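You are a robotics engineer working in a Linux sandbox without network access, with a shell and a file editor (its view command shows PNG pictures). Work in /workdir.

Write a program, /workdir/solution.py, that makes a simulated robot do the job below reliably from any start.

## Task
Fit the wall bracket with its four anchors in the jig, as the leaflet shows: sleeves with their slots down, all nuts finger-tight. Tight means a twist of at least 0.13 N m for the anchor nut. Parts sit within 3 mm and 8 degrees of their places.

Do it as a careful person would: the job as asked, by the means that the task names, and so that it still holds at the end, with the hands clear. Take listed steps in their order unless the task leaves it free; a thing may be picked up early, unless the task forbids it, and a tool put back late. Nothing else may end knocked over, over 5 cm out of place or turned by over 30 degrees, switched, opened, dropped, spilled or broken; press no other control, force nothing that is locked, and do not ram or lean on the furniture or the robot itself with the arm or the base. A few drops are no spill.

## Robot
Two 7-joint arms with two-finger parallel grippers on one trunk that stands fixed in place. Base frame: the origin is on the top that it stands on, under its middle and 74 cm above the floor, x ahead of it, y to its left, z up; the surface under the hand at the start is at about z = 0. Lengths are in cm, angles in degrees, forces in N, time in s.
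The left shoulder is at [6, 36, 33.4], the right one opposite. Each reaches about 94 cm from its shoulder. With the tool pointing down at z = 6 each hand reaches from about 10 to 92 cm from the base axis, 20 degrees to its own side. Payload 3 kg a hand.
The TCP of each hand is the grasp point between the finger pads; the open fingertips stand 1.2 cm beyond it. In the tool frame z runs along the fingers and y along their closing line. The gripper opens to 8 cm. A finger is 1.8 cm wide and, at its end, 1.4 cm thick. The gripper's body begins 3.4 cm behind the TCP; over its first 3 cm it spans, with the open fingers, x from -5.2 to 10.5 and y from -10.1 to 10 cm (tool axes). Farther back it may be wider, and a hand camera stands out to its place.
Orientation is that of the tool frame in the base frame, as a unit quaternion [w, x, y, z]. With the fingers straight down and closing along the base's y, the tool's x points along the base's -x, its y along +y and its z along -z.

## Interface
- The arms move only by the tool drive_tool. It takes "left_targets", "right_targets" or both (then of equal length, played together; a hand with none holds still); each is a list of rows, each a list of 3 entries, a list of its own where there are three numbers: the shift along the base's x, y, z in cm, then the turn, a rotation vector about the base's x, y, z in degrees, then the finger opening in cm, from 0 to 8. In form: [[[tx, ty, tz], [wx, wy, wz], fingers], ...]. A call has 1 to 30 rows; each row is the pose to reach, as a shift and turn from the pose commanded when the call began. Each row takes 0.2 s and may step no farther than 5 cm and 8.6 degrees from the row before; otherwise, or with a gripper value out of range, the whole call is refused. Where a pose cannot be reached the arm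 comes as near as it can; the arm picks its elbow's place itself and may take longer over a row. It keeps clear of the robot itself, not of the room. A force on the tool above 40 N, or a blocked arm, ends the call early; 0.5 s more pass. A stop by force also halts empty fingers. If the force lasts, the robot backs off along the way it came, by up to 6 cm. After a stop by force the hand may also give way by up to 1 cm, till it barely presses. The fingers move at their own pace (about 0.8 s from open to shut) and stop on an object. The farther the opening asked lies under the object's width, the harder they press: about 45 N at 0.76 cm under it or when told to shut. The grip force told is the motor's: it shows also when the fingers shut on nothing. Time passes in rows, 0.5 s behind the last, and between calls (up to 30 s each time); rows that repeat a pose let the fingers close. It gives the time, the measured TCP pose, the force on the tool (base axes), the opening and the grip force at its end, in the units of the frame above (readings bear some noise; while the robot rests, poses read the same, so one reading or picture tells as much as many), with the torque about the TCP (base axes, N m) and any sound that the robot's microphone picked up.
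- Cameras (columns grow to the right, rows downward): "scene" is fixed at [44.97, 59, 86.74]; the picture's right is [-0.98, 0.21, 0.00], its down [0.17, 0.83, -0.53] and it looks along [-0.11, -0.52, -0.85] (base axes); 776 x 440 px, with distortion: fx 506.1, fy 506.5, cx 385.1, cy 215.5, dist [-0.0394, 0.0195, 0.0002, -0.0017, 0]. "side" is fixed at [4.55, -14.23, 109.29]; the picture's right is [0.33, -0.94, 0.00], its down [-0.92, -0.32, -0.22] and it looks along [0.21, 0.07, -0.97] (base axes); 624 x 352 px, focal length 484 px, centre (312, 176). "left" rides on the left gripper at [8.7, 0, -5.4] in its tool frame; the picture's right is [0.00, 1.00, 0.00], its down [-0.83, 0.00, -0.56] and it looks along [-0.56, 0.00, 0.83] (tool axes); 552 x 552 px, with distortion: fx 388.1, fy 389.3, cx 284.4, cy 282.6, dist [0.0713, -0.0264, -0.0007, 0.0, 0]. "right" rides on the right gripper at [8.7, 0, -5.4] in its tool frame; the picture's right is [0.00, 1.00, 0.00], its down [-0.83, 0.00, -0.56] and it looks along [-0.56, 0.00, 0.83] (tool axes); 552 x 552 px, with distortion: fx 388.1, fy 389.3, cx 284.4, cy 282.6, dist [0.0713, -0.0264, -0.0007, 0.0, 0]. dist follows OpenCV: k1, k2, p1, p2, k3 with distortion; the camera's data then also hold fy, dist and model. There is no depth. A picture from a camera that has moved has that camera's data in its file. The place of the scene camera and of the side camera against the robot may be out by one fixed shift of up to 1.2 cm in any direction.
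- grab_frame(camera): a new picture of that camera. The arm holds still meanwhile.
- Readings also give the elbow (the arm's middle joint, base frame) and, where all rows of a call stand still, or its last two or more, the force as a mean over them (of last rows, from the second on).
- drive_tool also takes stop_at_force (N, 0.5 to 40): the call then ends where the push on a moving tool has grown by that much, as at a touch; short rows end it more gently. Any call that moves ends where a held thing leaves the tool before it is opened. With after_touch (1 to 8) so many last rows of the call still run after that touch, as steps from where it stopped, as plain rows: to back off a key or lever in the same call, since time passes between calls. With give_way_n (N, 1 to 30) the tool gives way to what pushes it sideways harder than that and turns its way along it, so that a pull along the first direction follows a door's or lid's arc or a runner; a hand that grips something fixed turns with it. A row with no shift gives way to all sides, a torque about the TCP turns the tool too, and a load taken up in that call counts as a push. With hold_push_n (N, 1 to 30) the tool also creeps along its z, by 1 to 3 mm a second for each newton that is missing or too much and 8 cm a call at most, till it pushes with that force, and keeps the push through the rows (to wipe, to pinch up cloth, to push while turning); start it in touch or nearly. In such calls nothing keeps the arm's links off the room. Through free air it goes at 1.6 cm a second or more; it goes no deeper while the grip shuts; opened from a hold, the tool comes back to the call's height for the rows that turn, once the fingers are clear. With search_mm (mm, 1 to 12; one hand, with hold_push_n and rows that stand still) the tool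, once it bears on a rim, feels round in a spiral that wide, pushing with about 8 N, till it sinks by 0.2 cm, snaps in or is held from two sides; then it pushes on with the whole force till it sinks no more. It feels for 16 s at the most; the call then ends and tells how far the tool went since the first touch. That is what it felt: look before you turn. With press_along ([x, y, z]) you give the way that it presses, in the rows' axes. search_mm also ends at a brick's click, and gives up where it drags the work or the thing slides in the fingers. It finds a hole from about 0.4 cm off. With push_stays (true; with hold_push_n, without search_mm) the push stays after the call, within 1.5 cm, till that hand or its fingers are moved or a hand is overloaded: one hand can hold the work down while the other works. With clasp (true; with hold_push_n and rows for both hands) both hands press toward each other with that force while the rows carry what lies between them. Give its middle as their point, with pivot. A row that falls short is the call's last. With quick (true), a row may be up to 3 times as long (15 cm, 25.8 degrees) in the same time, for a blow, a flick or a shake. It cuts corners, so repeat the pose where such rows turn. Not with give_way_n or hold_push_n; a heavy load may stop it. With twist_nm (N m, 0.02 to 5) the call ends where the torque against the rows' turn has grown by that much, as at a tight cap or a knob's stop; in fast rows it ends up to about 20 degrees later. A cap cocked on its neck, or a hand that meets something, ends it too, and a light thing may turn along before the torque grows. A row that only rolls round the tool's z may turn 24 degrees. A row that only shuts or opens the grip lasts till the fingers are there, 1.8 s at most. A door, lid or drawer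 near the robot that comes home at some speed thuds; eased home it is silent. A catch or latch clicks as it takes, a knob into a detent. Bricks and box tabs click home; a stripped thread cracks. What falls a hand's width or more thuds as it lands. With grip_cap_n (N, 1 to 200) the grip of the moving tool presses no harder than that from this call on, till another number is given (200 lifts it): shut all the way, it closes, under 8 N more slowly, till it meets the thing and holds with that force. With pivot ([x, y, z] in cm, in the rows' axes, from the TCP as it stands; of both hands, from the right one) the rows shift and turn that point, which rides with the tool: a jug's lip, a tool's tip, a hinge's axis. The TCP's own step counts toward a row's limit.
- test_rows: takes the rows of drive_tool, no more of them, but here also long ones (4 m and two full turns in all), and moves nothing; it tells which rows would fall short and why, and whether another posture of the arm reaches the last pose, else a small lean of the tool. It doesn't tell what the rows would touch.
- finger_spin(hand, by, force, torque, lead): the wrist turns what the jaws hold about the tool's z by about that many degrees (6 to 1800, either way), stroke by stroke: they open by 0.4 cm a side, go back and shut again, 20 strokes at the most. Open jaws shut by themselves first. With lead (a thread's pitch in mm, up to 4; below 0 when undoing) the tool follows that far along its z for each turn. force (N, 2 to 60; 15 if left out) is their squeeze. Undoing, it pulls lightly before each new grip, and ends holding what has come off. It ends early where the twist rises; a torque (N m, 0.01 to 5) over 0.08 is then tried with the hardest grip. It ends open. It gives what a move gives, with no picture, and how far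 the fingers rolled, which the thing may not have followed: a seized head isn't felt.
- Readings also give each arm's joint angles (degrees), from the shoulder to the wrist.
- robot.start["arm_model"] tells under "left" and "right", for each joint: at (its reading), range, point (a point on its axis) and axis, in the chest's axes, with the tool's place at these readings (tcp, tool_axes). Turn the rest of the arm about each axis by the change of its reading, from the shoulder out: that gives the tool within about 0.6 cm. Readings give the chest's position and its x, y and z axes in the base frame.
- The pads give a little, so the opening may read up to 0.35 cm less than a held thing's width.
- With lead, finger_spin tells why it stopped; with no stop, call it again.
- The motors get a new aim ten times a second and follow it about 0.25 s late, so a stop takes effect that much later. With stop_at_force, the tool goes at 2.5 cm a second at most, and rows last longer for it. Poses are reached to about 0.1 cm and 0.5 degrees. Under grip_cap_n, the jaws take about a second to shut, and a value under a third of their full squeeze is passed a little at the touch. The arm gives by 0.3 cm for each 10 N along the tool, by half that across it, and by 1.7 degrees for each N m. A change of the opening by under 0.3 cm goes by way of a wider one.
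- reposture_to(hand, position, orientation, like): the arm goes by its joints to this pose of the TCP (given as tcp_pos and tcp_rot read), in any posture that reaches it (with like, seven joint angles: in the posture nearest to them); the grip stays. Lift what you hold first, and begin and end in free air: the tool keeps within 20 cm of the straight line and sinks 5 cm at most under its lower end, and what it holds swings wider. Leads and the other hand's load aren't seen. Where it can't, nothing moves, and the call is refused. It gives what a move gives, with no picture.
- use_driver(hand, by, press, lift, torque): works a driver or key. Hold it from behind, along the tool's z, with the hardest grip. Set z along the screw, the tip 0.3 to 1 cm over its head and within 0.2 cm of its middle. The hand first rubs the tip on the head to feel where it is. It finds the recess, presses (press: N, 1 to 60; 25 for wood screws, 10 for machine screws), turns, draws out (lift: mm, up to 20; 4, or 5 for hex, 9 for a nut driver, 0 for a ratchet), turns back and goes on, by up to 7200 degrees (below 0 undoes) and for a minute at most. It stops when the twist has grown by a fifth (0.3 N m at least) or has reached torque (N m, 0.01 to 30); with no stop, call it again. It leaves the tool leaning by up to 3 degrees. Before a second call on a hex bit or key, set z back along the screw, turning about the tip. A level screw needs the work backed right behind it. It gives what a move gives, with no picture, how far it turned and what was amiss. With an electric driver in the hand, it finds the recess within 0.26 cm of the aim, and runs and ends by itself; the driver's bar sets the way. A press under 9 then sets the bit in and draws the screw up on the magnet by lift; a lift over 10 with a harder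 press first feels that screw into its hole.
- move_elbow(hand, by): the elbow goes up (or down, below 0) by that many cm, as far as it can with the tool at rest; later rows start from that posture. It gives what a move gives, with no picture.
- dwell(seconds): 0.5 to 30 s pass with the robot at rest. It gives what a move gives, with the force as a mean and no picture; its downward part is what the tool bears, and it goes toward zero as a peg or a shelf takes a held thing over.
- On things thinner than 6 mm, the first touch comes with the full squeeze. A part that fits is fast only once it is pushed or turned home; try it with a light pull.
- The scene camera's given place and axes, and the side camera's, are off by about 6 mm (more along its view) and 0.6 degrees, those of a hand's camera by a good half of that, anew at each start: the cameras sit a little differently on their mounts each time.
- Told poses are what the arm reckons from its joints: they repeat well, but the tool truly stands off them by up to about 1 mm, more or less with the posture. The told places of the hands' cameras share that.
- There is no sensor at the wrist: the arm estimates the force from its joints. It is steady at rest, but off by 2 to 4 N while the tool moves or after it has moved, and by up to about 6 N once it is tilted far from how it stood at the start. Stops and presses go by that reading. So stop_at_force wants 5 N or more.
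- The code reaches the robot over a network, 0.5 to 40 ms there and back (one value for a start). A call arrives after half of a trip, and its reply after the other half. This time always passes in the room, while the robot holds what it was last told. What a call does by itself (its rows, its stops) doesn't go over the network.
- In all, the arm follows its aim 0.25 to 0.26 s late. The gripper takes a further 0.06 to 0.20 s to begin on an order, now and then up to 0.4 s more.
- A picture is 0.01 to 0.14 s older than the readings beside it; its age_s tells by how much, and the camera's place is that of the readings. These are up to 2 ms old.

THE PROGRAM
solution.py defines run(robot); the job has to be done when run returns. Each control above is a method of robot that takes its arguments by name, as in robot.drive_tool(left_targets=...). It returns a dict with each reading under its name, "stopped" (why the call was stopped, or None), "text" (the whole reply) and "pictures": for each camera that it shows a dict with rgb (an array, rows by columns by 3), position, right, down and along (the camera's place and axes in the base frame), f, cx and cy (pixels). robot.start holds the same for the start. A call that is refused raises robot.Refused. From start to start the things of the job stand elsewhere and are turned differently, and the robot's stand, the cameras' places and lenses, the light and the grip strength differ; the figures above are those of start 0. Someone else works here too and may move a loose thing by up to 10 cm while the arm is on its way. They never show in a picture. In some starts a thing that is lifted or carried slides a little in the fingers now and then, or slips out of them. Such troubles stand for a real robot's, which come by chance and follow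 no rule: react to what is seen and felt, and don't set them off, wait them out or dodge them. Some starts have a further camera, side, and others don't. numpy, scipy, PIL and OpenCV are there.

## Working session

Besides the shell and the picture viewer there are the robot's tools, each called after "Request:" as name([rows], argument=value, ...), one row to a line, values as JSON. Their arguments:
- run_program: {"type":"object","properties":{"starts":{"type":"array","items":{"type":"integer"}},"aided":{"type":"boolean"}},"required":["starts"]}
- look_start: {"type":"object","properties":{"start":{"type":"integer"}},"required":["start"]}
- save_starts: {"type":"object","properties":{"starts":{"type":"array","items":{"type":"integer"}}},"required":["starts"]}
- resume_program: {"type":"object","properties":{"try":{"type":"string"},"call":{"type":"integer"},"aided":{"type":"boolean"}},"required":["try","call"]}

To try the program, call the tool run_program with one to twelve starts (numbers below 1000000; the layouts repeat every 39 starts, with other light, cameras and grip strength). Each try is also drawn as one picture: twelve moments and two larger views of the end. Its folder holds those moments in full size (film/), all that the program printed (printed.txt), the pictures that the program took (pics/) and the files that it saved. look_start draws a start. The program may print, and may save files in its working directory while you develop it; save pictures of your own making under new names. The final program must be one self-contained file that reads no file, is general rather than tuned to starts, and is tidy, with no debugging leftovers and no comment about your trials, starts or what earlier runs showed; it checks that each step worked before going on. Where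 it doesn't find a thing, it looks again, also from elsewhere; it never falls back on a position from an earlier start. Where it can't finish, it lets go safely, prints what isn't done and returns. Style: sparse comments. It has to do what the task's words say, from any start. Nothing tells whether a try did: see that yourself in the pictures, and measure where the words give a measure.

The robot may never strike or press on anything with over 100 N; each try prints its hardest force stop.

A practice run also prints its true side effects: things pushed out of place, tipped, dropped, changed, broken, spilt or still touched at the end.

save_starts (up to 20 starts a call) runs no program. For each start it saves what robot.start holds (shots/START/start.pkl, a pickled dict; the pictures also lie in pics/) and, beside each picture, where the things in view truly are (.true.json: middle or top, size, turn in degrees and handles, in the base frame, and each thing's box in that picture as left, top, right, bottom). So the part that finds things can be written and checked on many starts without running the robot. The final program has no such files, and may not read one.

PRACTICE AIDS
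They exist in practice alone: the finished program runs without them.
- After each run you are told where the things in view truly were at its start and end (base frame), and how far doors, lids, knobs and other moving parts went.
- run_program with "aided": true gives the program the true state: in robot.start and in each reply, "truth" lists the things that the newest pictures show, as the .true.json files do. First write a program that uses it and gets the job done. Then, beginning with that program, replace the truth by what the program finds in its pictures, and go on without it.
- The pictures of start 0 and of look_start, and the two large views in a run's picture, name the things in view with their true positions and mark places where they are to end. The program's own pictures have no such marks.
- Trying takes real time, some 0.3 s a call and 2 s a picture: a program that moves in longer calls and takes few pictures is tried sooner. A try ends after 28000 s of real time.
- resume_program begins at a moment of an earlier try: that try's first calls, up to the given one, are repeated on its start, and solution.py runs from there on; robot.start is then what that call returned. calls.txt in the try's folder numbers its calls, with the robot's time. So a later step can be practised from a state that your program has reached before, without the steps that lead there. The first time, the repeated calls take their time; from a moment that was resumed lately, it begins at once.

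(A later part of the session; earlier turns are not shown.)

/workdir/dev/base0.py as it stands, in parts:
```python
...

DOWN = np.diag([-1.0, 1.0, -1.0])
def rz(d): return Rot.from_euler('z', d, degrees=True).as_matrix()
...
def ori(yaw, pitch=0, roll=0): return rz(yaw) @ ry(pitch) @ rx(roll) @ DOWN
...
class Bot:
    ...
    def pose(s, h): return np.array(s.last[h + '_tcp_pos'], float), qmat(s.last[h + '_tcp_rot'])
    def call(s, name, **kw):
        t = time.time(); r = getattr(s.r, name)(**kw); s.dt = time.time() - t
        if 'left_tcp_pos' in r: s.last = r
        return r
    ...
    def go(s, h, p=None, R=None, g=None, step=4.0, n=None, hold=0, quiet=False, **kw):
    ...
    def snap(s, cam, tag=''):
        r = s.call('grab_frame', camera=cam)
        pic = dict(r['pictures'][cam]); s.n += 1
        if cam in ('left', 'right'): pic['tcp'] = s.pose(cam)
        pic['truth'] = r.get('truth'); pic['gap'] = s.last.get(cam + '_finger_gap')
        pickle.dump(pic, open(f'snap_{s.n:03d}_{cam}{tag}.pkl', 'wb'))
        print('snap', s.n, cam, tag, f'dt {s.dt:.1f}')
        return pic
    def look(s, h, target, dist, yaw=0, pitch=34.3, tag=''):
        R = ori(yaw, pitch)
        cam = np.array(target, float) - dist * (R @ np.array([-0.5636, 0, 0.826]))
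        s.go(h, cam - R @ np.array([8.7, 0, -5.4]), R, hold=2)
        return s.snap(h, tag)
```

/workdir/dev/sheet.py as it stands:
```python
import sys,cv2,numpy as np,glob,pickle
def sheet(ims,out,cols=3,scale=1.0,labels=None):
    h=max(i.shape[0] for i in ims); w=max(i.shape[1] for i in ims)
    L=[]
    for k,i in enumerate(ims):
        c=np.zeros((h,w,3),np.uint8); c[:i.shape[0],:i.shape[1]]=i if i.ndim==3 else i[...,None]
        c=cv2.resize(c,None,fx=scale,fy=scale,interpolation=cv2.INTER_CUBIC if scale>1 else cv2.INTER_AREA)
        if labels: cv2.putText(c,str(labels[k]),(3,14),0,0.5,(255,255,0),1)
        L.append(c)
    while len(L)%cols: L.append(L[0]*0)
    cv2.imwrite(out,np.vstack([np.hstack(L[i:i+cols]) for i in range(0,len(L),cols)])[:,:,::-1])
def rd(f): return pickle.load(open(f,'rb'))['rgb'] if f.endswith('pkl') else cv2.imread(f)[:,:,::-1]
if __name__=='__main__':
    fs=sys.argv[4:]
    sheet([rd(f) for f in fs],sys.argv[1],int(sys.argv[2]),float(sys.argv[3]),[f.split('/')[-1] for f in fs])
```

View /tmp/a.png

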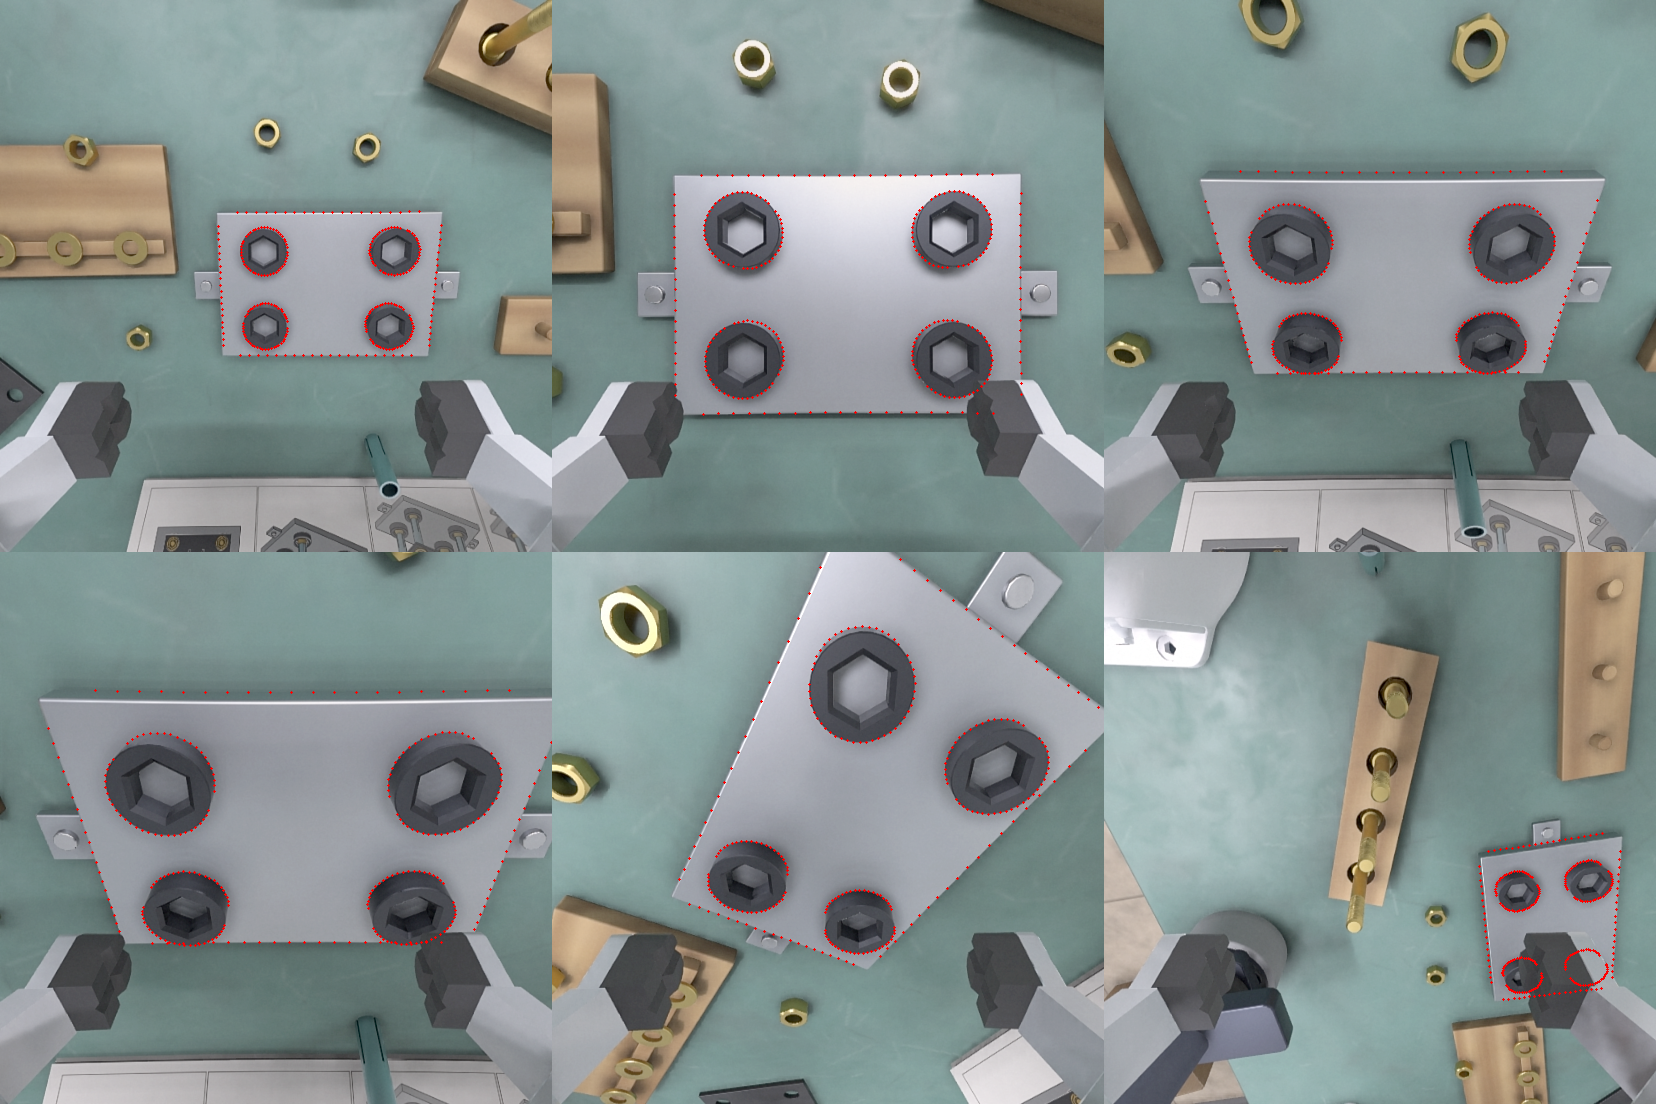

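```bash
cd /workdir; cat > dev/e2.py <<'EOF'
def test(b, h, poses):
    p0, R0, g = b.cmd[h]
    rows = [[list(np.array(p) - p0), list(Rot.from_matrix(R @ R0.T).as_rotvec(degrees=True)), 3.5] for p, R in poses]
    t = time.time()
    try: r = b.r.test_rows(**{h + '_targets': rows})['text']
    except b.r.Refused as e: r = 'REFUSED ' + str(e)
    return r, time.time() - t
def run(robot):
    b = Bot(robot); t0 = time.time()
    print('begin', time.strftime('%H:%M:%S'))
    b.go('right', [30, -45, 35]); b.go('left', [38, 36, 32])
    T = [(15, 43, 5), (17, 35, 5), (17, 50, 9.6), (21, 40, 9.6), (24, 36, 9.6), (27, 34, 9.6)]
    for p in T:
        rad = np.degrees(np.arctan2(p[1] - 36, p[0] - 6))
        for dy, pitch in [(0, 0), (0, 25), (0, 45), (-90, 0), (180, 0), (180, -25), (-90, -25), (90, 25), (-90, 25)]:
            R = ori(rad + dy, pitch); 
            print('L', p, dy, pitch, test(b, 'left', [([38, 36, 25], ori((rad + (dy if dy < 180 else -180)) / 2)), ([38, 36, 25], R), (np.array(p) + [0, 0, 9], R), (p, R)]))
    b.go('left', [20, 70, 35], ori(60)); print(b.last['left_joint angles'])
    b.go('right', [35, 10, 28], ori(60)); print(b.last['right_joint angles'])
    for p in T:
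        for yaw, pitch in [(0, 0), (90, 0), (180, 0), (0, 20), (180, -20), (135, -25), (90, -25), (120, -40)]:
            R = ori(yaw, pitch)
            print('R', p, yaw, pitch, test(b, 'right', [([30, 25, 25], R), (np.array(p) + [0, 0, 9], R), (p, R)]))
    b.go('right', [33, 0, 15], ori(0)); b.snap('scene'); b.snap('side')
    b.go('right', [33, 0, 15], ori(90)); b.snap('scene'); b.snap('side')
    print('end', time.strftime('%H:%M:%S'), time.time() - t0)
EOF
cat dev/base0.py dev/e2.py > solution.py
```

```text
(no output)
```

Request:
run_program(starts=[3,15,17])

```text
start 3: the program ran to its end; ended at 16 s after 112 calls; force stops 0; side effects: none; picture: runs/004_start3/film.png
truly, at the start (base frame, cm): wall bracket middle [42.6, -8.4, 2.3], turned -77.0 degrees; anchor bolt middle [20.0, 49.1, 5.9], turned -78.0 degrees; slotted sleeve middle [47.7, 26.3, 3.0], turned 11.0 degrees; anchor washer middle [15.7, 7.6, 2.1], turned -86.0 degrees; anchor bolt middle [20.7, 44.1, 5.9], turned -61.0 degrees; slotted sleeve middle [18.0, 24.9, 3.0], turned -108.0 degrees; anchor washer middle [16.1, 2.6, 2.1], turned -86.0 degrees; anchor bolt middle [21.4, 39.2, 5.9], turned -94.0 degrees; slotted sleeve middle [35.0, 48.9, 3.0], turned -57.0 degrees; anchor washer middle [16.5, -2.4, 2.1], turned -86.0 degrees; anchor bolt middle [22.1, 34.2, 5.9], turned -49.0 degrees; slotted sleeve middle [47.6, 13.2, 3.0], turned 118.0 degrees; anchor washer middle [16.9, -7.4, 2.1], turned -86.0 degrees; anchor nut middle [30.9, 6.3, 0.8], turned 165.0 degrees; anchor nut middle [23.4, -20.2, 0.5], turned -166.0 degrees; anchor nut middle [22.4, 8.7, 0.5], turned -77.0 degrees
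truly, at the end (base frame, cm): wall bracket middle [42.6, -8.4, 2.3], turned -77.0 degrees; anchor bolt middle [20.0, 49.1, 5.9], turned -78.0 degrees; slotted sleeve middle [47.7, 26.3, 3.0], turned 11.0 degrees; anchor washer middle [15.7, 7.6, 2.1], turned -86.0 degrees; anchor bolt middle [20.7, 44.1, 5.9], turned -61.0 degrees; slotted sleeve middle [18.0, 24.9, 3.0], turned -108.0 degrees; anchor washer middle [16.1, 2.6, 2.1], turned -86.0 degrees; anchor bolt middle [21.4, 39.2, 5.9], turned -94.0 degrees; slotted sleeve middle [35.0, 48.9, 3.0], turned -57.0 degrees; anchor washer middle [16.5, -2.4, 2.1], turned -86.0 degrees; anchor bolt middle [22.1, 34.2, 5.9], turned -49.0 degrees; slotted sleeve middle [47.6, 13.2, 3.0], turned 118.0 degrees; anchor washer middle [16.9, -7.4, 2.1], turned -86.0 degrees; anchor nut middle [30.9, 6.3, 0.8], turned 165.0 degrees; anchor nut middle [23.4, -20.2, 0.5], turned -166.0 degrees; anchor nut middle [22.4, 8.7, 0.5], turned -77.0 degrees
urned by [21.0, 21.0, 0.0] degrees about the base axes)', 0.5676772594451904)
R (24, 36, 9.6) 180 0 ('right hand would fall short: row 2, 3 (row 2: the arm would meet the other arm; short by 3.5 cm and 0.0 degrees; no clear posture reaches the last pose from here; it does with the tool turned by [15.0, 0.0, 0.0] degrees about the base axes)', 0.8566317558288574)
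R (24, 36, 9.6) 0 20 ('every row is in reach', 0.5161075592041016)
R (24, 36, 9.6) 180 -20 ('every row is in reach', 0.8449785709381104)
R (24, 36, 9.6) 135 -25 ('every row is in reach', 0.6250686645507812)
R (24, 36, 9.6) 90 -25 ('right hand would fall short: row 2, 3 (row 2: the arm would meet the other arm; short by 5.3 cm and 0.0 degrees; no clear posture reaches the last pose from here; it does with the tool turned by [-21.0, 19.0, 9.0] degrees about the base axes)', 0.6789402961730957)
R (24, 36, 9.6) 120 -40 ('every row is in reach', 0.5932588577270508)
R (27, 34, 9.6) 0 0 ('right hand would fall short: row 2, 3 (row 2: the arm would meet the other arm; short by 0.8 cm and 0.0 degrees; no clear posture reaches the last pose from here; it does with the tool turned by [0.0, 15.0, 0.0] degrees about the base axes)', 0.6477189064025879)
R (27, 34, 9.6) 90 0 ('right hand would fall short: row 3 (row 3: the arm would meet the other arm; short by 8.7 cm and 0.0 degrees; no clear posture reaches the last pose from here; it does with the tool turned by [0.0, 15.0, 0.0] degrees about the base axes)', 0.5461428165435791)
R (27, 34, 9.6) 180 0 ('right hand would fall short: row 3 (row 3: the arm would meet the other arm; short by 7.7 cm and 0.0 degrees; no clear posture reaches the last pose from here; it does with the tool turned by [15.0, 0.0, 0.0] degrees about the base axes)', 0.8537037372589111)
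R (27, 34, 9.6) 0 20 ('every row is in reach', 0.18435931205749512)
R (27, 34, 9.6) 180 -20 ('every row is in reach', 0.22301721572875977)
R (27, 34, 9.6) 135 -25 ('every row is in reach', 0.18455076217651367)
R (27, 34, 9.6) 90 -25 ('every row is in reach', 0.1872844696044922)
R (27, 34, 9.6) 120 -40 ('every row is in reach', 0.19345474243164062)
go right [33.  0. 15.] g8.0 err [-0.01  0.03  0.02] [-0.23 -0.11 -0.11] F [-0.4, 0.1, 1.2] gap 8.0 0.0 t 12.9 dt 2.0 stop None
snap 1 scene  dt 2.6
snap 2 side  dt 0.7
go right [33.  0. 15.] g8.0 err [ 0.    0.02 -0.02] [-0.08  0.08  0.16] F [0.0, 0.0, 1.7] gap 8.0 0.0 t 15.8 dt 2.2 stop None
snap 3 scene  dt 1.5
snap 4 side  dt 0.7
end 12:08:44 82.50733351707458

start 15: the program ran to its end; ended at 17 s after 112 calls; force stops 0; side effects: none; picture: runs/004_start15/film.png
truly, at the start (base frame, cm): wall bracket middle [41.9, -7.4, 2.3], turned -167.0 degrees; anchor bolt middle [27.7, 48.4, 5.9], turned -94.0 degrees; slotted sleeve middle [17.7, 51.8, 3.0], turned -72.0 degrees; anchor washer middle [29.3, -1.0, 2.1], turned -88.0 degrees; anchor bolt middle [27.0, 43.5, 5.9], turned -77.0 degrees; slotted sleeve middle [15.3, 43.0, 3.0], turned 64.0 degrees; anchor washer middle [29.5, -6.0, 2.1], turned -88.0 degrees; anchor bolt middle [26.3, 38.5, 5.9], turned -110.0 degrees; slotted sleeve middle [41.8, 55.3, 3.0], turned -112.0 degrees; anchor washer middle [29.7, -11.0, 2.1], turned -88.0 degrees; anchor bolt middle [25.6, 33.6, 5.9], turned -65.0 degrees; slotted sleeve middle [26.7, 60.5, 3.0], turned -32.0 degrees; anchor washer middle [29.9, -16.0, 2.1], turned -88.0 degrees; anchor nut middle [16.9, 6.4, 0.5], turned -83.0 degrees; anchor nut middle [26.1, 21.5, 1.7], turned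 -153.0 degrees; anchor nut middle [33.6, 20.8, 1.7], turned 40.0 degrees
truly, at the end (base frame, cm): wall bracket middle [41.9, -7.4, 2.3], turned -167.0 degrees; anchor bolt middle [27.7, 48.4, 5.9], turned -94.0 degrees; slotted sleeve middle [17.7, 51.8, 3.0], turned -72.0 degrees; anchor washer middle [29.3, -1.0, 2.1], turned -88.0 degrees; anchor bolt middle [27.0, 43.5, 5.9], turned -77.0 degrees; slotted sleeve middle [15.3, 43.0, 3.0], turned 64.0 degrees; anchor washer middle [29.5, -6.0, 2.1], turned -88.0 degrees; anchor bolt middle [26.3, 38.5, 5.9], turned -110.0 degrees; slotted sleeve middle [41.8, 55.3, 3.0], turned -112.0 degrees; anchor washer middle [29.7, -11.0, 2.1], turned -88.0 degrees; anchor bolt middle [25.6, 33.6, 5.9], turned -65.0 degrees; slotted sleeve middle [26.7, 60.5, 3.0], turned -32.0 degrees; anchor washer middle [29.9, -16.0, 2.1], turned -88.0 degrees; anchor nut middle [16.9, 6.4, 0.5], turned -83.0 degrees; anchor nut middle [26.1, 21.5, 1.7], turned -153.0 degrees; anchor nut middle [33.6, 20.8, 1.7], turned 40.0 degrees
row 2: the arm would meet the other arm; short by 3.4 cm and 0.0 degrees; no clear posture reaches the last pose from here; it does with the tool turned by [21.0, 21.0, 0.0] degrees about the base axes)', 0.6144249439239502)
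R (24, 36, 9.6) 90 0 ('right hand would fall short: row 2, 3 (row 2: the arm would meet the other arm; short by 3.5 cm and 0.0 degrees; no clear posture reaches the last pose from here; it does with the tool turned by [21.0, 21.0, 0.0] degrees about the base axes)', 0.6035494804382324)
R (24, 36, 9.6) 180 0 ('right hand would fall short: row 2, 3 (row 2: the arm would meet the other arm; short by 3.5 cm and 0.0 degrees; no clear posture reaches the last pose from here; it does with the tool turned by [15.0, 0.0, 0.0] degrees about the base axes)', 0.8373167514801025)
R (24, 36, 9.6) 0 20 ('every row is in reach', 0.5787866115570068)
R (24, 36, 9.6) 180 -20 ('every row is in reach', 0.9112522602081299)
R (24, 36, 9.6) 135 -25 ('every row is in reach', 0.6094553470611572)
R (24, 36, 9.6) 90 -25 ('right hand would fall short: row 2, 3 (row 2: the arm would meet the other arm; short by 4.1 cm and 0.0 degrees; no clear posture reaches the last pose from here; it does with the tool turned by [-21.0, 19.0, 9.0] degrees about the base axes)', 0.6017992496490479)
R (24, 36, 9.6) 120 -40 ('every row is in reach', 0.4576559066772461)
R (27, 34, 9.6) 0 0 ('right hand would fall short: row 3 (row 3: the arm would meet the other arm; short by 8.9 cm and 0.0 degrees; no clear posture reaches the last pose from here; it does with the tool turned by [0.0, 15.0, 0.0] degrees about the base axes)', 0.6095499992370605)
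R (27, 34, 9.6) 90 0 ('every row is in reach', 0.5163977146148682)
R (27, 34, 9.6) 180 0 ('every row is in reach', 0.8121640682220459)
R (27, 34, 9.6) 0 20 ('every row is in reach', 0.17791128158569336)
R (27, 34, 9.6) 180 -20 ('every row is in reach', 0.20870184898376465)
R (27, 34, 9.6) 135 -25 ('every row is in reach', 0.19065618515014648)
R (27, 34, 9.6) 90 -25 ('every row is in reach', 0.1779468059539795)
R (27, 34, 9.6) 120 -40 ('every row is in reach', 0.18677520751953125)
go right [33.  0. 15.] g7.99 err [ 0.04 -0.03  0.03] [0.23 0.   0.  ] F [1.2, 0.1, 2.4] gap 7.99 0.0 t 13.7 dt 2.1 stop None
snap 1 scene  dt 1.6
snap 2 side  dt 0.6
go right [33.  0. 15.] g7.99 err [ 0.04 -0.01  0.04] [-0.16  0.16  0.32] F [0.5, -0.4, 1.9] gap 7.99 0.0 t 16.6 dt 2.2 stop None
snap 3 scene  dt 1.4
snap 4 side  dt 0.8
end 12:08:45 84.63672304153442

start 17: the program ran to its end; ended at 16 s after 112 calls; force stops 0; side effects: none; picture: runs/004_start17/film.png
truly, at the start (base frame, cm): wall bracket middle [39.1, -20.8, 2.3], turned -101.0 degrees; anchor bolt middle [24.5, 40.1, 5.9], turned -102.0 degrees; slotted sleeve middle [44.4, 12.7, 3.0], turned 10.0 degrees; anchor washer middle [29.1, -10.0, 2.1], turned -90.0 degrees; anchor bolt middle [23.1, 35.3, 5.9], turned -85.0 degrees; slotted sleeve middle [30.4, 50.1, 3.0], turned 39.0 degrees; anchor washer middle [29.1, -15.0, 2.1], turned -90.0 degrees; anchor bolt middle [21.7, 30.5, 5.9], turned -118.0 degrees; slotted sleeve middle [23.9, 12.1, 3.0], turned -43.0 degrees; anchor washer middle [29.1, -20.0, 2.1], turned -90.0 degrees; anchor bolt middle [20.4, 25.7, 5.9], turned -73.0 degrees; slotted sleeve middle [35.7, -5.5, 3.0], turned -18.0 degrees; anchor washer middle [29.1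, -25.0, 2.1], turned -90.0 degrees; anchor nut middle [17.1, 13.1, 0.5], turned 116.0 degrees; anchor nut middle [39.8, 6.5, 0.5], turned 110.0 degrees; anchor nut middle [13.5, 0.7, 0.5], turned -150.0 degrees
truly, at the end (base frame, cm): wall bracket middle [39.1, -20.8, 2.3], turned -101.0 degrees; slotted sleeve middle [44.4, 12.7, 3.0], turned 10.0 degrees; anchor washer middle [29.1, -10.0, 2.1], turned -90.0 degrees; anchor bolt middle [23.1, 35.3, 5.9], turned -85.0 degrees; slotted sleeve middle [30.4, 50.1, 3.0], turned 39.0 degrees; anchor washer middle [29.1, -15.0, 2.1], turned -90.0 degrees; anchor bolt middle [21.7, 30.5, 5.9], turned -118.0 degrees; slotted sleeve middle [23.9, 12.1, 3.0], turned -43.0 degrees; anchor washer middle [29.1, -20.0, 2.1], turned -90.0 degrees; anchor bolt middle [20.4, 25.7, 5.9], turned -73.0 degrees; slotted sleeve middle [35.7, -5.5, 3.0], turned -18.0 degrees; anchor washer middle [29.1, -25.0, 2.1], turned -90.0 degrees; anchor nut middle [17.1, 13.1, 0.5], turned 116.0 degrees; anchor nut middle [39.8, 6.5, 0.5], turned 110.0 degrees; anchor nut middle [13.5, 0.7, 0.5], turned -150.0 degrees; anchor nut middle [18.6, -20.3, 0.5], turned 101.0 degrees
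egrees; no clear posture reaches the last pose from here; it does with the tool turned by [10.0, 25.0, 14.0] degrees about the base axes)", 0.6805028915405273)
R (24, 36, 9.6) 0 0 ('right hand would fall short: row 2, 3 (row 2: the arm would meet the other arm; short by 2.3 cm and 0.0 degrees; no clear posture reaches the last pose from here; it does with the tool turned by [21.0, 21.0, 0.0] degrees about the base axes)', 0.6218929290771484)
R (24, 36, 9.6) 90 0 ('right hand would fall short: row 2, 3 (row 2: the arm would meet the other arm; short by 2.3 cm and 0.0 degrees; no clear posture reaches the last pose from here; it does with the tool turned by [21.0, 21.0, 0.0] degrees about the base axes)', 0.4742598533630371)
R (24, 36, 9.6) 180 0 ('right hand would fall short: row 2, 3 (row 2: the arm would meet the other arm; short by 2.3 cm and 0.0 degrees; no clear posture reaches the last pose from here; it does with the tool turned by [15.0, 0.0, 0.0] degrees about the base axes)', 0.8715212345123291)
R (24, 36, 9.6) 0 20 ('every row is in reach', 0.18661928176879883)
R (24, 36, 9.6) 180 -20 ('every row is in reach', 0.21635937690734863)
R (24, 36, 9.6) 135 -25 ('every row is in reach', 0.46274471282958984)
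R (24, 36, 9.6) 90 -25 ("right hand would fall short: row 3 (row 3: the arm would meet the robot's body; short by 3.2 cm and 0.0 degrees; no clear posture reaches the last pose from here; it does with the tool turned by [-21.0, 19.0, 9.0] degrees about the base axes)", 0.5726501941680908)
R (24, 36, 9.6) 120 -40 ('every row is in reach', 0.6300373077392578)
R (27, 34, 9.6) 0 0 ('every row is in reach', 0.5505959987640381)
R (27, 34, 9.6) 90 0 ('every row is in reach', 0.5118222236633301)
R (27, 34, 9.6) 180 0 ('every row is in reach', 0.817896842956543)
R (27, 34, 9.6) 0 20 ('every row is in reach', 0.20633363723754883)
R (27, 34, 9.6) 180 -20 ('every row is in reach', 0.22497940063476562)
R (27, 34, 9.6) 135 -25 ('every row is in reach', 0.2027757167816162)
R (27, 34, 9.6) 90 -25 ('every row is in reach', 0.1918184757232666)
R (27, 34, 9.6) 120 -40 ('every row is in reach', 0.1974339485168457)
go right [33.  0. 15.] g8.0 err [-0.04 -0.01 -0.03] [0.11 0.   0.  ] F [0.0, -0.5, 0.0] gap 8.0 0.0 t 13.3 dt 2.1 stop None
snap 1 scene  dt 2.1
snap 2 side  dt 0.7
go right [33.  0. 15.] g8.0 err [0.03 0.07 0.05] [-0.08 -0.08  0.16] F [-0.5, 0.6, -0.7] gap 8.0 0.0 t 16.3 dt 2.5 stop None
snap 3 scene  dt 1.5
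snap 4 side  dt 0.7
end 12:08:44 83.05420351028442
```

```bash
cd /workdir; cat runs/004_start3/printed.txt | sed -e 's/hand would fall short//; s/the arm would meet //; s/degrees about the base axes//; s/no clear posture reaches the last pose from here/NOPOST/; s/it does with the tool turned by/lean/; s/ and 0.0 degrees//;s/, [0-9]\.[0-9]\{8,\})//' | cut -c1-170 | head -108; python3 dev/sheet.py /tmp/a.png 2 1.1 runs/004_start{17,15}/snap_00{2,4}*  runs/004_start3/snap_00{1,3}*
```

```text
begin 12:07:22
go right [ 30. -45.  35.] g8.0 err [-0.02  0.    0.  ] [ 0.23 -0.23  0.11] F [0.5, -0.9, -0.2] gap 8.0 0.1 t 2.8 dt 2.7 stop None
go left [38. 36. 32.] g8.0 err [-0.07  0.03 -0.02] [-0.23 -0.23  0.  ] F [0.0, -0.4, -0.8] gap 8.0 0.1 t 4.1 dt 1.3 stop None
L (15, 43, 5) 0 0 ("left : row 3, 4 (row 3: the robot's body; short by 19.0 cm; NOPOST)"
L (15, 43, 5) 0 25 ("left : row 3, 4 (row 3: the robot's body; short by 7.6 cm; NOPOST; lean [-18.0, 24.0, 0.0] )"
L (15, 43, 5) 0 45 ('every row is in reach'
L (15, 43, 5) -90 0 ("left : row 3, 4 (row 3: the robot's body; short by 18.0 cm; NOPOST)"
L (15, 43, 5) 180 0 ("left : row 3, 4 (row 3: the robot's body; short by 18.0 cm; NOPOST)"
L (15, 43, 5) 180 -25 ("left : row 3, 4 (row 3: the robot's body; short by 8.4 cm; NOPOST; lean [-28.0, 5.0, 9.0] )"
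L (15, 43, 5) -90 -25 ('left : row 3, 4 (row 3: joint 2, 4 at its end (1 is at the shoulder); short by 21.7 cm; NOPOST)'
L (15, 43, 5) 90 25 ('left : row 3, 4 (row 3: joint 2, 4 at its end (1 is at the shoulder); short by 21.8 cm; NOPOST)'
L (15, 43, 5) -90 25 ("left : row 3, 4 (row 3: the robot's body; short by 11.7 cm; NOPOST)"
L (17, 35, 5) 0 0 ("left : row 3, 4 (row 3: the robot's body; short by 16.3 cm; NOPOST)"
L (17, 35, 5) 0 25 ('left : row 3, 4 (row 3: joint 4 at its end (1 is at the shoulder); short by 9.4 cm; NOPOST)'
L (17, 35, 5) 0 45 ('left : row 3, 4 (row 3: joint 4 at its end (1 is at the shoulder); short by 2.1 cm; NOPOST; lean [3.0, 30.0, 0.0] )'
L (17, 35, 5) -90 0 ("left : row 3, 4 (row 3: the robot's body; short by 15.7 cm; NOPOST)"
L (17, 35, 5) 180 0 ('left : row 3, 4 (row 3: joint 2, 7 at its end (1 is at the shoulder); short by 22.6 cm; NOPOST)'
L (17, 35, 5) 180 -25 ("left : row 3, 4 (row 3: the robot's body; short by 13.5 cm; NOPOST)"
L (17, 35, 5) -90 -25 ('left : row 3, 4 (row 3: joint 2, 4 at its end (1 is at the shoulder); short by 12.0 cm; NOPOST)'
L (17, 35, 5) 90 25 ('left : row 3, 4 (row 3: joint 2, 4 at its end (1 is at the shoulder); short by 12.0 cm; NOPOST)'
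L (17, 35, 5) -90 25 ("left : row 3, 4 (row 3: the robot's body; short by 14.8 cm; NOPOST)"
L (17, 50, 9.6) 0 0 ("left : row 3, 4 (row 3: the robot's body; short by 15.2 cm; NOPOST; lean [-15.0, -2.0, 0.0] )"
L (17, 50, 9.6) 0 25 ('every row is in reach'
L (17, 50, 9.6) 0 45 ('every row is in reach'
L (17, 50, 9.6) -90 0 ("left : row 3, 4 (row 3: the robot's body; short by 15.2 cm; NOPOST; lean [-12.0, 9.0, 0.0] )"
L (17, 50, 9.6) 180 0 ("left : row 3, 4 (row 3: the robot's body; short by 15.2 cm; NOPOST; lean [9.0, 12.0, 0.0] )"
L (17, 50, 9.6) 180 -25 ("left : row 4 (row 4: the robot's body; short by 4.6 cm; NOPOST; lean [8.0, 11.0, -6.0] )"
L (17, 50, 9.6) -90 -25 ("left : row 3, 4 (row 3: the robot's body; short by 24.1 cm; NOPOST; lean [-11.0, 8.0, -6.0] )"
L (17, 50, 9.6) 90 25 ('left : row 3, 4 (row 3: joint 2, 4 at its end (1 is at the shoulder); short by 22.9 cm; NOPOST; lean [-14.0, -2.0, -4.0] )'
L (17, 50, 9.6) -90 25 ("left : row 3, 4 (row 3: the robot's body; short by 6.8 cm; NOPOST; lean [-21.0, 17.0, 13.0] )"
L (21, 40, 9.6) 0 0 ("left : row 3, 4 (row 3: the robot's body; short by 11.2 cm; NOPOST; lean [-4.0, 14.0, 0.0] )"
L (21, 40, 9.6) 0 25 ("left : row 3, 4 (row 3: the robot's body; short by 1.0 cm; NOPOST; lean [-13.0, -4.0, 6.0] )"
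L (21, 40, 9.6) 0 45 ('every row is in reach'
L (21, 40, 9.6) -90 0 ("left : row 3, 4 (row 3: the robot's body; short by 10.0 cm; NOPOST; lean [-8.0, 29.0, 0.0] )"
L (21, 40, 9.6) 180 0 ("left : row 3, 4 (row 3: the robot's body; short by 10.0 cm; NOPOST; lean [14.0, 4.0, 0.0] )"
L (21, 40, 9.6) 180 -25 ("left : row 4 (row 4: the robot's body; short by 8.7 cm; NOPOST; lean [12.0, -8.0, -4.0] )"
L (21, 40, 9.6) -90 -25 ('left : row 3, 4 (row 3: joint 2, 4 at its end (1 is at the shoulder); short by 8.9 cm; NOPOST; lean [-7.0, 26.0, -13.0] )'
L (21, 40, 9.6) 90 25 ('left : row 3, 4 (row 3: joint 2, 4 at its end (1 is at the shoulder); short by 8.9 cm; NOPOST; lean [-7.0, 26.0, -13.0] )'
L (21, 40, 9.6) -90 25 ("left : row 3, 4 (row 3: the robot's body; short by 6.7 cm; NOPOST; lean [-7.0, 26.0, 13.0] )"
L (24, 36, 9.6) 0 0 ("left : row 3, 4 (row 3: the robot's body; short by 7.2 cm; NOPOST; lean [-11.0, 11.0, 0.0] )"
L (24, 36, 9.6) 0 25 ('every row is in reach'
L (24, 36, 9.6) 0 45 ('every row is in reach'
L (24, 36, 9.6) -90 0 ("left : row 3, 4 (row 3: the robot's body; short by 7.3 cm; NOPOST; lean [0.0, 15.0, 0.0] )"
L (24, 36, 9.6) 180 0 ("left : row 3, 4 (row 3: the robot's body; short by 7.3 cm; NOPOST; lean [15.0, 0.0, 0.0] )"
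L (24, 36, 9.6) 180 -25 ("left : row 4 (row 4: the robot's body; short by 4.1 cm; NOPOST; lean [10.0, -11.0, -4.0] )"
L (24, 36, 9.6) -90 -25 ('left : row 3, 4 (row 3: joint 2, 4 at its end (1 is at the shoulder); short by 4.3 cm; NOPOST; lean [0.0, 14.0, -6.0] )'
L (24, 36, 9.6) 90 25 ('left : row 3, 4 (row 3: joint 2, 4 at its end (1 is at the shoulder); short by 4.3 cm; NOPOST; lean [0.0, 14.0, -6.0] )'
L (24, 36, 9.6) -90 25 ("left : row 3, 4 (row 3: the robot's body; short by 5.7 cm; NOPOST; lean [0.0, 27.0, 13.0] )"
L (27, 34, 9.6) 0 0 ("left : row 3, 4 (row 3: the robot's body; short by 4.8 cm; another posture of the arm reaches the last pose)"
L (27, 34, 9.6) 0 25 ('every row is in reach'
L (27, 34, 9.6) 0 45 ('every row is in reach'
L (27, 34, 9.6) -90 0 ("left : row 3, 4 (row 3: the robot's body; short by 4.8 cm; another posture of the arm reaches the last pose)"
L (27, 34, 9.6) 180 0 ('left : row 3, 4 (row 3: joint 2, 7 at its end (1 is at the shoulder); short by 11.9 cm; another posture of the arm reaches the last pose)'
L (27, 34, 9.6) 180 -25 ("left : row 3, 4 (row 3: the robot's body; short by 3.2 cm; another posture of the arm reaches the last pose)"
L (27, 34, 9.6) -90 -25 ('left : row 3, 4 (row 3: joint 2, 4 at its end (1 is at the shoulder); short by 1.5 cm; another posture of the arm reaches the last pose)'
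L (27, 34, 9.6) 90 25 ('left : row 3, 4 (row 3: joint 4 at its end (1 is at the shoulder); short by 1.6 cm; another posture of the arm reaches the last pose)'
L (27, 34, 9.6) -90 25 ("left : row 3, 4 (row 3: the robot's body; short by 3.5 cm; another posture of the arm reaches the last pose)"
go left [20. 70. 35.] g8.0 err [-0.08 -0.01  0.03] [-0.1  -0.06  0.26] F [-0.1, -0.7, 0.0] gap 8.0 0.0 t 7.0 dt 1.7 stop None
[-37.9, -37.1, -26.5, 147.4, -16.8, 67.7, 7.3]
go right [35. 10. 28.] g8.0 err [-0.03 -0.04  0.03] [-0.06  0.1  -0.16] F [0.4, 1.4, 0.0] gap 8.0 0.1 t 10.5 dt 4.3 stop None
[28.4, 2.9, 29.6, 123.4, -1.8, 54.2, -0.8]
R (15, 43, 5) 0 0 ('right : row 2, 3 (row 2: the other arm; short by 16.2 cm; NOPOST)'
R (15, 43, 5) 90 0 ('right : row 2, 3 (row 2: the other arm; short by 21.7 cm; NOPOST)'
R (15, 43, 5) 180 0 ('right : row 2, 3 (row 2: the other arm; short by 15.1 cm; NOPOST)'
R (15, 43, 5) 0 20 ('right : row 2, 3 (row 2: the other arm; short by 10.8 cm; NOPOST)'
R (15, 43, 5) 180 -20 ('right : row 2, 3 (row 2: the other arm; short by 9.7 cm; NOPOST)'
R (15, 43, 5) 135 -25 ('right : row 2, 3 (row 2: the other arm; short by 7.5 cm; NOPOST)'
R (15, 43, 5) 90 -25 ('right : row 2, 3 (row 2: the other arm; short by 19.0 cm; NOPOST)'
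R (15, 43, 5) 120 -40 ('right : row 2, 3 (row 2: the other arm; short by 7.4 cm; NOPOST)'
R (17, 35, 5) 0 0 ('right : row 2, 3 (row 2: the other arm; short by 9.9 cm; NOPOST)'
R (17, 35, 5) 90 0 ('right : row 2, 3 (row 2: the other arm; short by 15.7 cm; NOPOST)'
R (17, 35, 5) 180 0 ('right : row 2, 3 (row 2: the other arm; short by 8.6 cm; NOPOST)'
R (17, 35, 5) 0 20 ('right : row 2, 3 (row 2: the other arm; short by 4.9 cm; NOPOST)'
R (17, 35, 5) 180 -20 ('right : row 2, 3 (row 2: the other arm; short by 3.7 cm; NOPOST)'
R (17, 35, 5) 135 -25 ("right : row 2, 3 (row 2: the robot's body; short by 3.5 cm; NOPOST)"
R (17, 35, 5) 90 -25 ('right : row 2, 3 (row 2: the other arm; short by 11.1 cm; NOPOST)'
R (17, 35, 5) 120 -40 ("right : row 2, 3 (row 2: the robot's body; short by 4.8 cm; NOPOST)"
R (17, 50, 9.6) 0 0 ('right : row 2, 3 (row 2: the other arm; short by 18.1 cm; NOPOST)'
R (17, 50, 9.6) 90 0 ('right : row 2, 3 (row 2: the other arm; short by 23.9 cm; NOPOST)'
R (17, 50, 9.6) 180 0 ('right : row 2, 3 (row 2: the other arm; short by 16.9 cm; NOPOST)'
R (17, 50, 9.6) 0 20 ('right : row 2, 3 (row 2: the arm is stretched; short by 10.3 cm; NOPOST)'
R (17, 50, 9.6) 180 -20 ('right : row 2, 3 (row 2: the arm is stretched; short by 10.3 cm; NOPOST)'
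R (17, 50, 9.6) 135 -25 ('right : row 2, 3 (row 2: the other arm; short by 10.8 cm; NOPOST)'
R (17, 50, 9.6) 90 -25 ('right : row 2, 3 (row 2: the other arm; short by 22.3 cm; NOPOST)'
R (17, 50, 9.6) 120 -40 ('right : row 2, 3 (row 2: the other arm; short by 8.4 cm; NOPOST)'
R (21, 40, 9.6) 0 0 ('right : row 2, 3 (row 2: the other arm; short by 8.1 cm; NOPOST; lean [21.0, 21.0, 0.0] )'
R (21, 40, 9.6) 90 0 ('right : row 2, 3 (row 2: the other arm; short by 13.8 cm; NOPOST)'
R (21, 40, 9.6) 180 0 ('right : row 2, 3 (row 2: the other arm; short by 8.1 cm; NOPOST; lean [21.0, 21.0, 0.0] )'
R (21, 40, 9.6) 0 20 ('right : row 2, 3 (row 2: the other arm; short by 1.2 cm; NOPOST; lean [20.0, 21.0, -7.0] )'
R (21, 40, 9.6) 180 -20 ('right : row 2, 3 (row 2: the other arm; short by 1.2 cm; NOPOST; lean [28.0, 0.0, -10.0] )'
R (21, 40, 9.6) 135 -25 ('right : row 2, 3 (row 2: the other arm; short by 1.2 cm; NOPOST; lean [1.0, 14.0, 4.0] )'
R (21, 40, 9.6) 90 -25 ('right : row 2, 3 (row 2: the other arm; short by 11.8 cm; NOPOST)'
R (21, 40, 9.6) 120 -40 ("right : row 3 (row 3: the robot's body; short by 6.0 cm; NOPOST; lean [10.0, 25.0, 14.0] )"
R (24, 36, 9.6) 0 0 ('right : row 2, 3 (row 2: the other arm; short by 3.5 cm; NOPOST; lean [21.0, 21.0, 0.0] )'
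R (24, 36, 9.6) 90 0 ('right : row 2, 3 (row 2: the other arm; short by 8.2 cm; NOPOST; lean [21.0, 21.0, 0.0] )'
R (24, 36, 9.6) 180 0 ('right : row 2, 3 (row 2: the other arm; short by 3.5 cm; NOPOST; lean [15.0, 0.0, 0.0] )'
R (24, 36, 9.6) 0 20 ('every row is in reach'
R (24, 36, 9.6) 180 -20 ('every row is in reach'
R (24, 36, 9.6) 135 -25 ('every row is in reach'
R (24, 36, 9.6) 90 -25 ('right : row 2, 3 (row 2: the other arm; short by 5.3 cm; NOPOST; lean [-21.0, 19.0, 9.0] )'
R (24, 36, 9.6) 120 -40 ('every row is in reach'
R (27, 34, 9.6) 0 0 ('right : row 2, 3 (row 2: the other arm; short by 0.8 cm; NOPOST; lean [0.0, 15.0, 0.0] )'
R (27, 34, 9.6) 90 0 ('right : row 3 (row 3: the other arm; short by 8.7 cm; NOPOST; lean [0.0, 15.0, 0.0] )'
R (27, 34, 9.6) 180 0 ('right : row 3 (row 3: the other arm; short by 7.7 cm; NOPOST; lean [15.0, 0.0, 0.0] )'
R (27, 34, 9.6) 0 20 ('every row is in reach'
R (27, 34, 9.6) 180 -20 ('every row is in reach'
R (27, 34, 9.6) 135 -25 ('every row is in reach'
R (27, 34, 9.6) 90 -25 ('every row is in reach'
```

View /tmp/a.png

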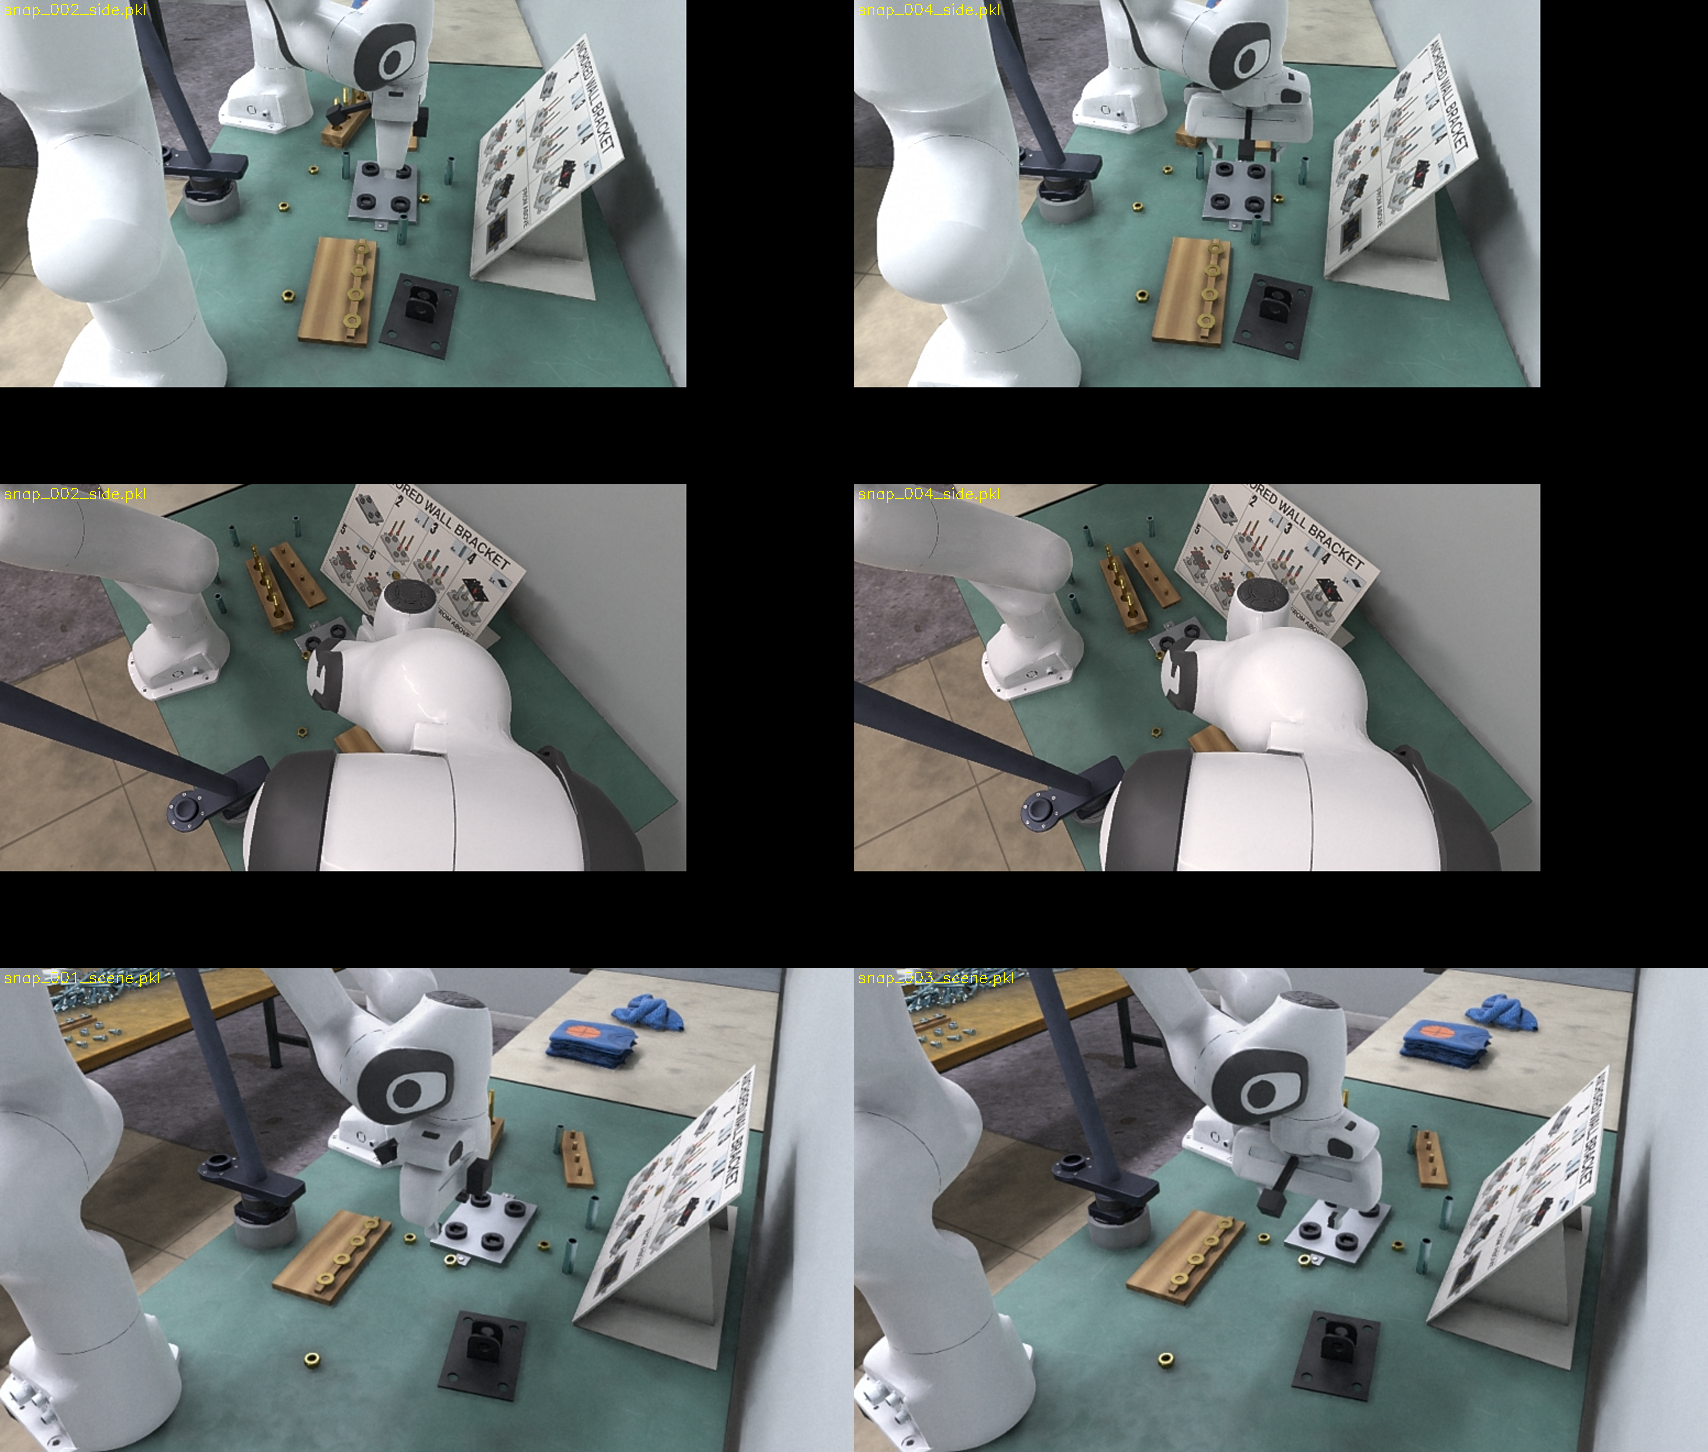

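```bash
cd /workdir; python3 - <<'EOF'
s=open('dev/base0.py').read()
s=s.replace("DOWN = np.diag","_log = open('log.txt', 'w')\ndef print(*a): _log.write(' '.join(map(str, a)) + '\\n'); _log.flush()\nDOWN = np.diag")
s=s.replace("pic['truth'] = r.get('truth');","pic['truth'] = r.get('truth'); pic['clock'] = s.last['clock'];")
open('dev/base0.py','w').write(s)
EOF
cat > dev/e3.py <<'EOF'
J = np.array([32.02, -2.05]); S = [J + [a * 3.2, b * 5.2] for a, b in ((-1, -1), (1, -1), (-1, 1), (1, 1))]
def tr(b, name, near):
    T = [t for t in b.last.get('truth', []) if name in t['name'] and np.hypot(*(np.array(t['centre'][:2]) - near[:2])) < 2.5]
    print('   TRUTH', [(t['centre'], t['yaw'], t['tilt'], t['foot_top_z']) for t in T])
def pick(b, h, p, yaw, pitch=0, g=4, up=20, shut=0, **kw):
    R = ori(yaw, pitch); p = np.array(p, float)
    b.go(h, [p[0], p[1], up], R, g, quiet=True)
    b.go(h, p + [0, 0, 3.5], hold=1, quiet=True); b.snap(h, '_pre')
    b.go(h, p, stop_at_force=10)
    b.go(h, g=shut, **kw); b.snap(h, '_grip')
    b.go(h, [p[0], p[1], up], hold=1); b.snap(h, '_held')
def put(b, h, xy, z0, z1, yaw, pitch=0, g=3.2, up=20, name='', search=True):
    R = ori(yaw, pitch)
    b.go(h, [*xy, up], R, quiet=True)
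    b.go(h, [*xy, z0 + 0.5], hold=2); b.snap(h, '_over')
    r = b.go(h, [*xy, z1 - 0.5], step=0.5, stop_at_force=7)
    print('   reached', b.pose(h)[0], 'want', z1)
    if b.pose(h)[0][2] > z1 + 0.3 and search:
        b.snap(h, '_stuck'); tr(b, name, xy)
        r = b.call('drive_tool', **{h + '_targets': [[[0, 0, 0], [0, 0, 0], b.cmd[h][2]]] * 3}, hold_push_n=10, search_mm=4, press_along=[0, 0, -1])
        print(r['text']); b.cmd[h][0] = b.pose(h)[0]
        print('   reached', b.pose(h)[0], 'want', z1)
    b.snap(h, '_in'); tr(b, name, xy)
    b.go(h, g=g); b.go(h, [*xy, max(z1 + 4, 13)], hold=1); b.snap(h, '_out'); tr(b, name, xy)
    b.go(h, [*xy, up], quiet=True)
def run(robot):
    b = Bot(robot)
    b.go('left', [35, 50, 35], ori(0)); b.go('right', [30, -10, 28])
    for k, (p, yw, off, dy) in enumerate([((15, 8.4), -78, (0, 0), 0), ((16.8, 13.1), -123, (.15, 0), 0), ((18.7, 17.7), -90, (0, 0), 8), ((20.5, 22.4), -107, (0, .3), 0)]):
        print('== bolt', k)
        y0 = 20
        pick(b, 'right', [*p, 9.8], y0, up=21)
        d = (30 - yw + 30) % 60 - 30
        put(b, 'right', S[k] + off, 10.8, 9.8, y0 + d + dy, up=21, name='bolt')
    b.look('right', [32, -2, 5], 25, 0, 20); b.look('right', [32, -2, 5], 25, 60, 10)
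    b.go('right', [30, -40, 30], ori(0))
    for k, (p, yw, pitch, off) in enumerate([((47.5, 2.9), 0, -10, (0, 0)), ((47.3, 22.6), 0, -10, (0, .1)), ((32, 40.9), 10, 0, (.2, 0)), ((20.4, 30.8), -20, 35, (0, 0))]):
        print('== sleeve', k)
        pick(b, 'left', [*p, 5.2], yw, pitch, up=19)
        put(b, 'left', S[k] + off, 15.8, 7.8 if k < 3 else 10.5, 0 if k < 3 else 20, pitch, up=19, name='sleeve', g=2.8)
    b.look('left', [32, -2, 8], 25, 0, 20); b.look('left', [32, -2, 8], 22, -60, 0)
    b.go('left', [35, 50, 35], ori(0))
    b.go('right', [32, -20, 25]); b.look('right', [32, -2, 8], 22, 0, 0); b.look('right', [32, -2, 8], 22, 60, 0)
EOF
cat dev/base0.py dev/e3.py > solution.py
```

```text
(no output)
```

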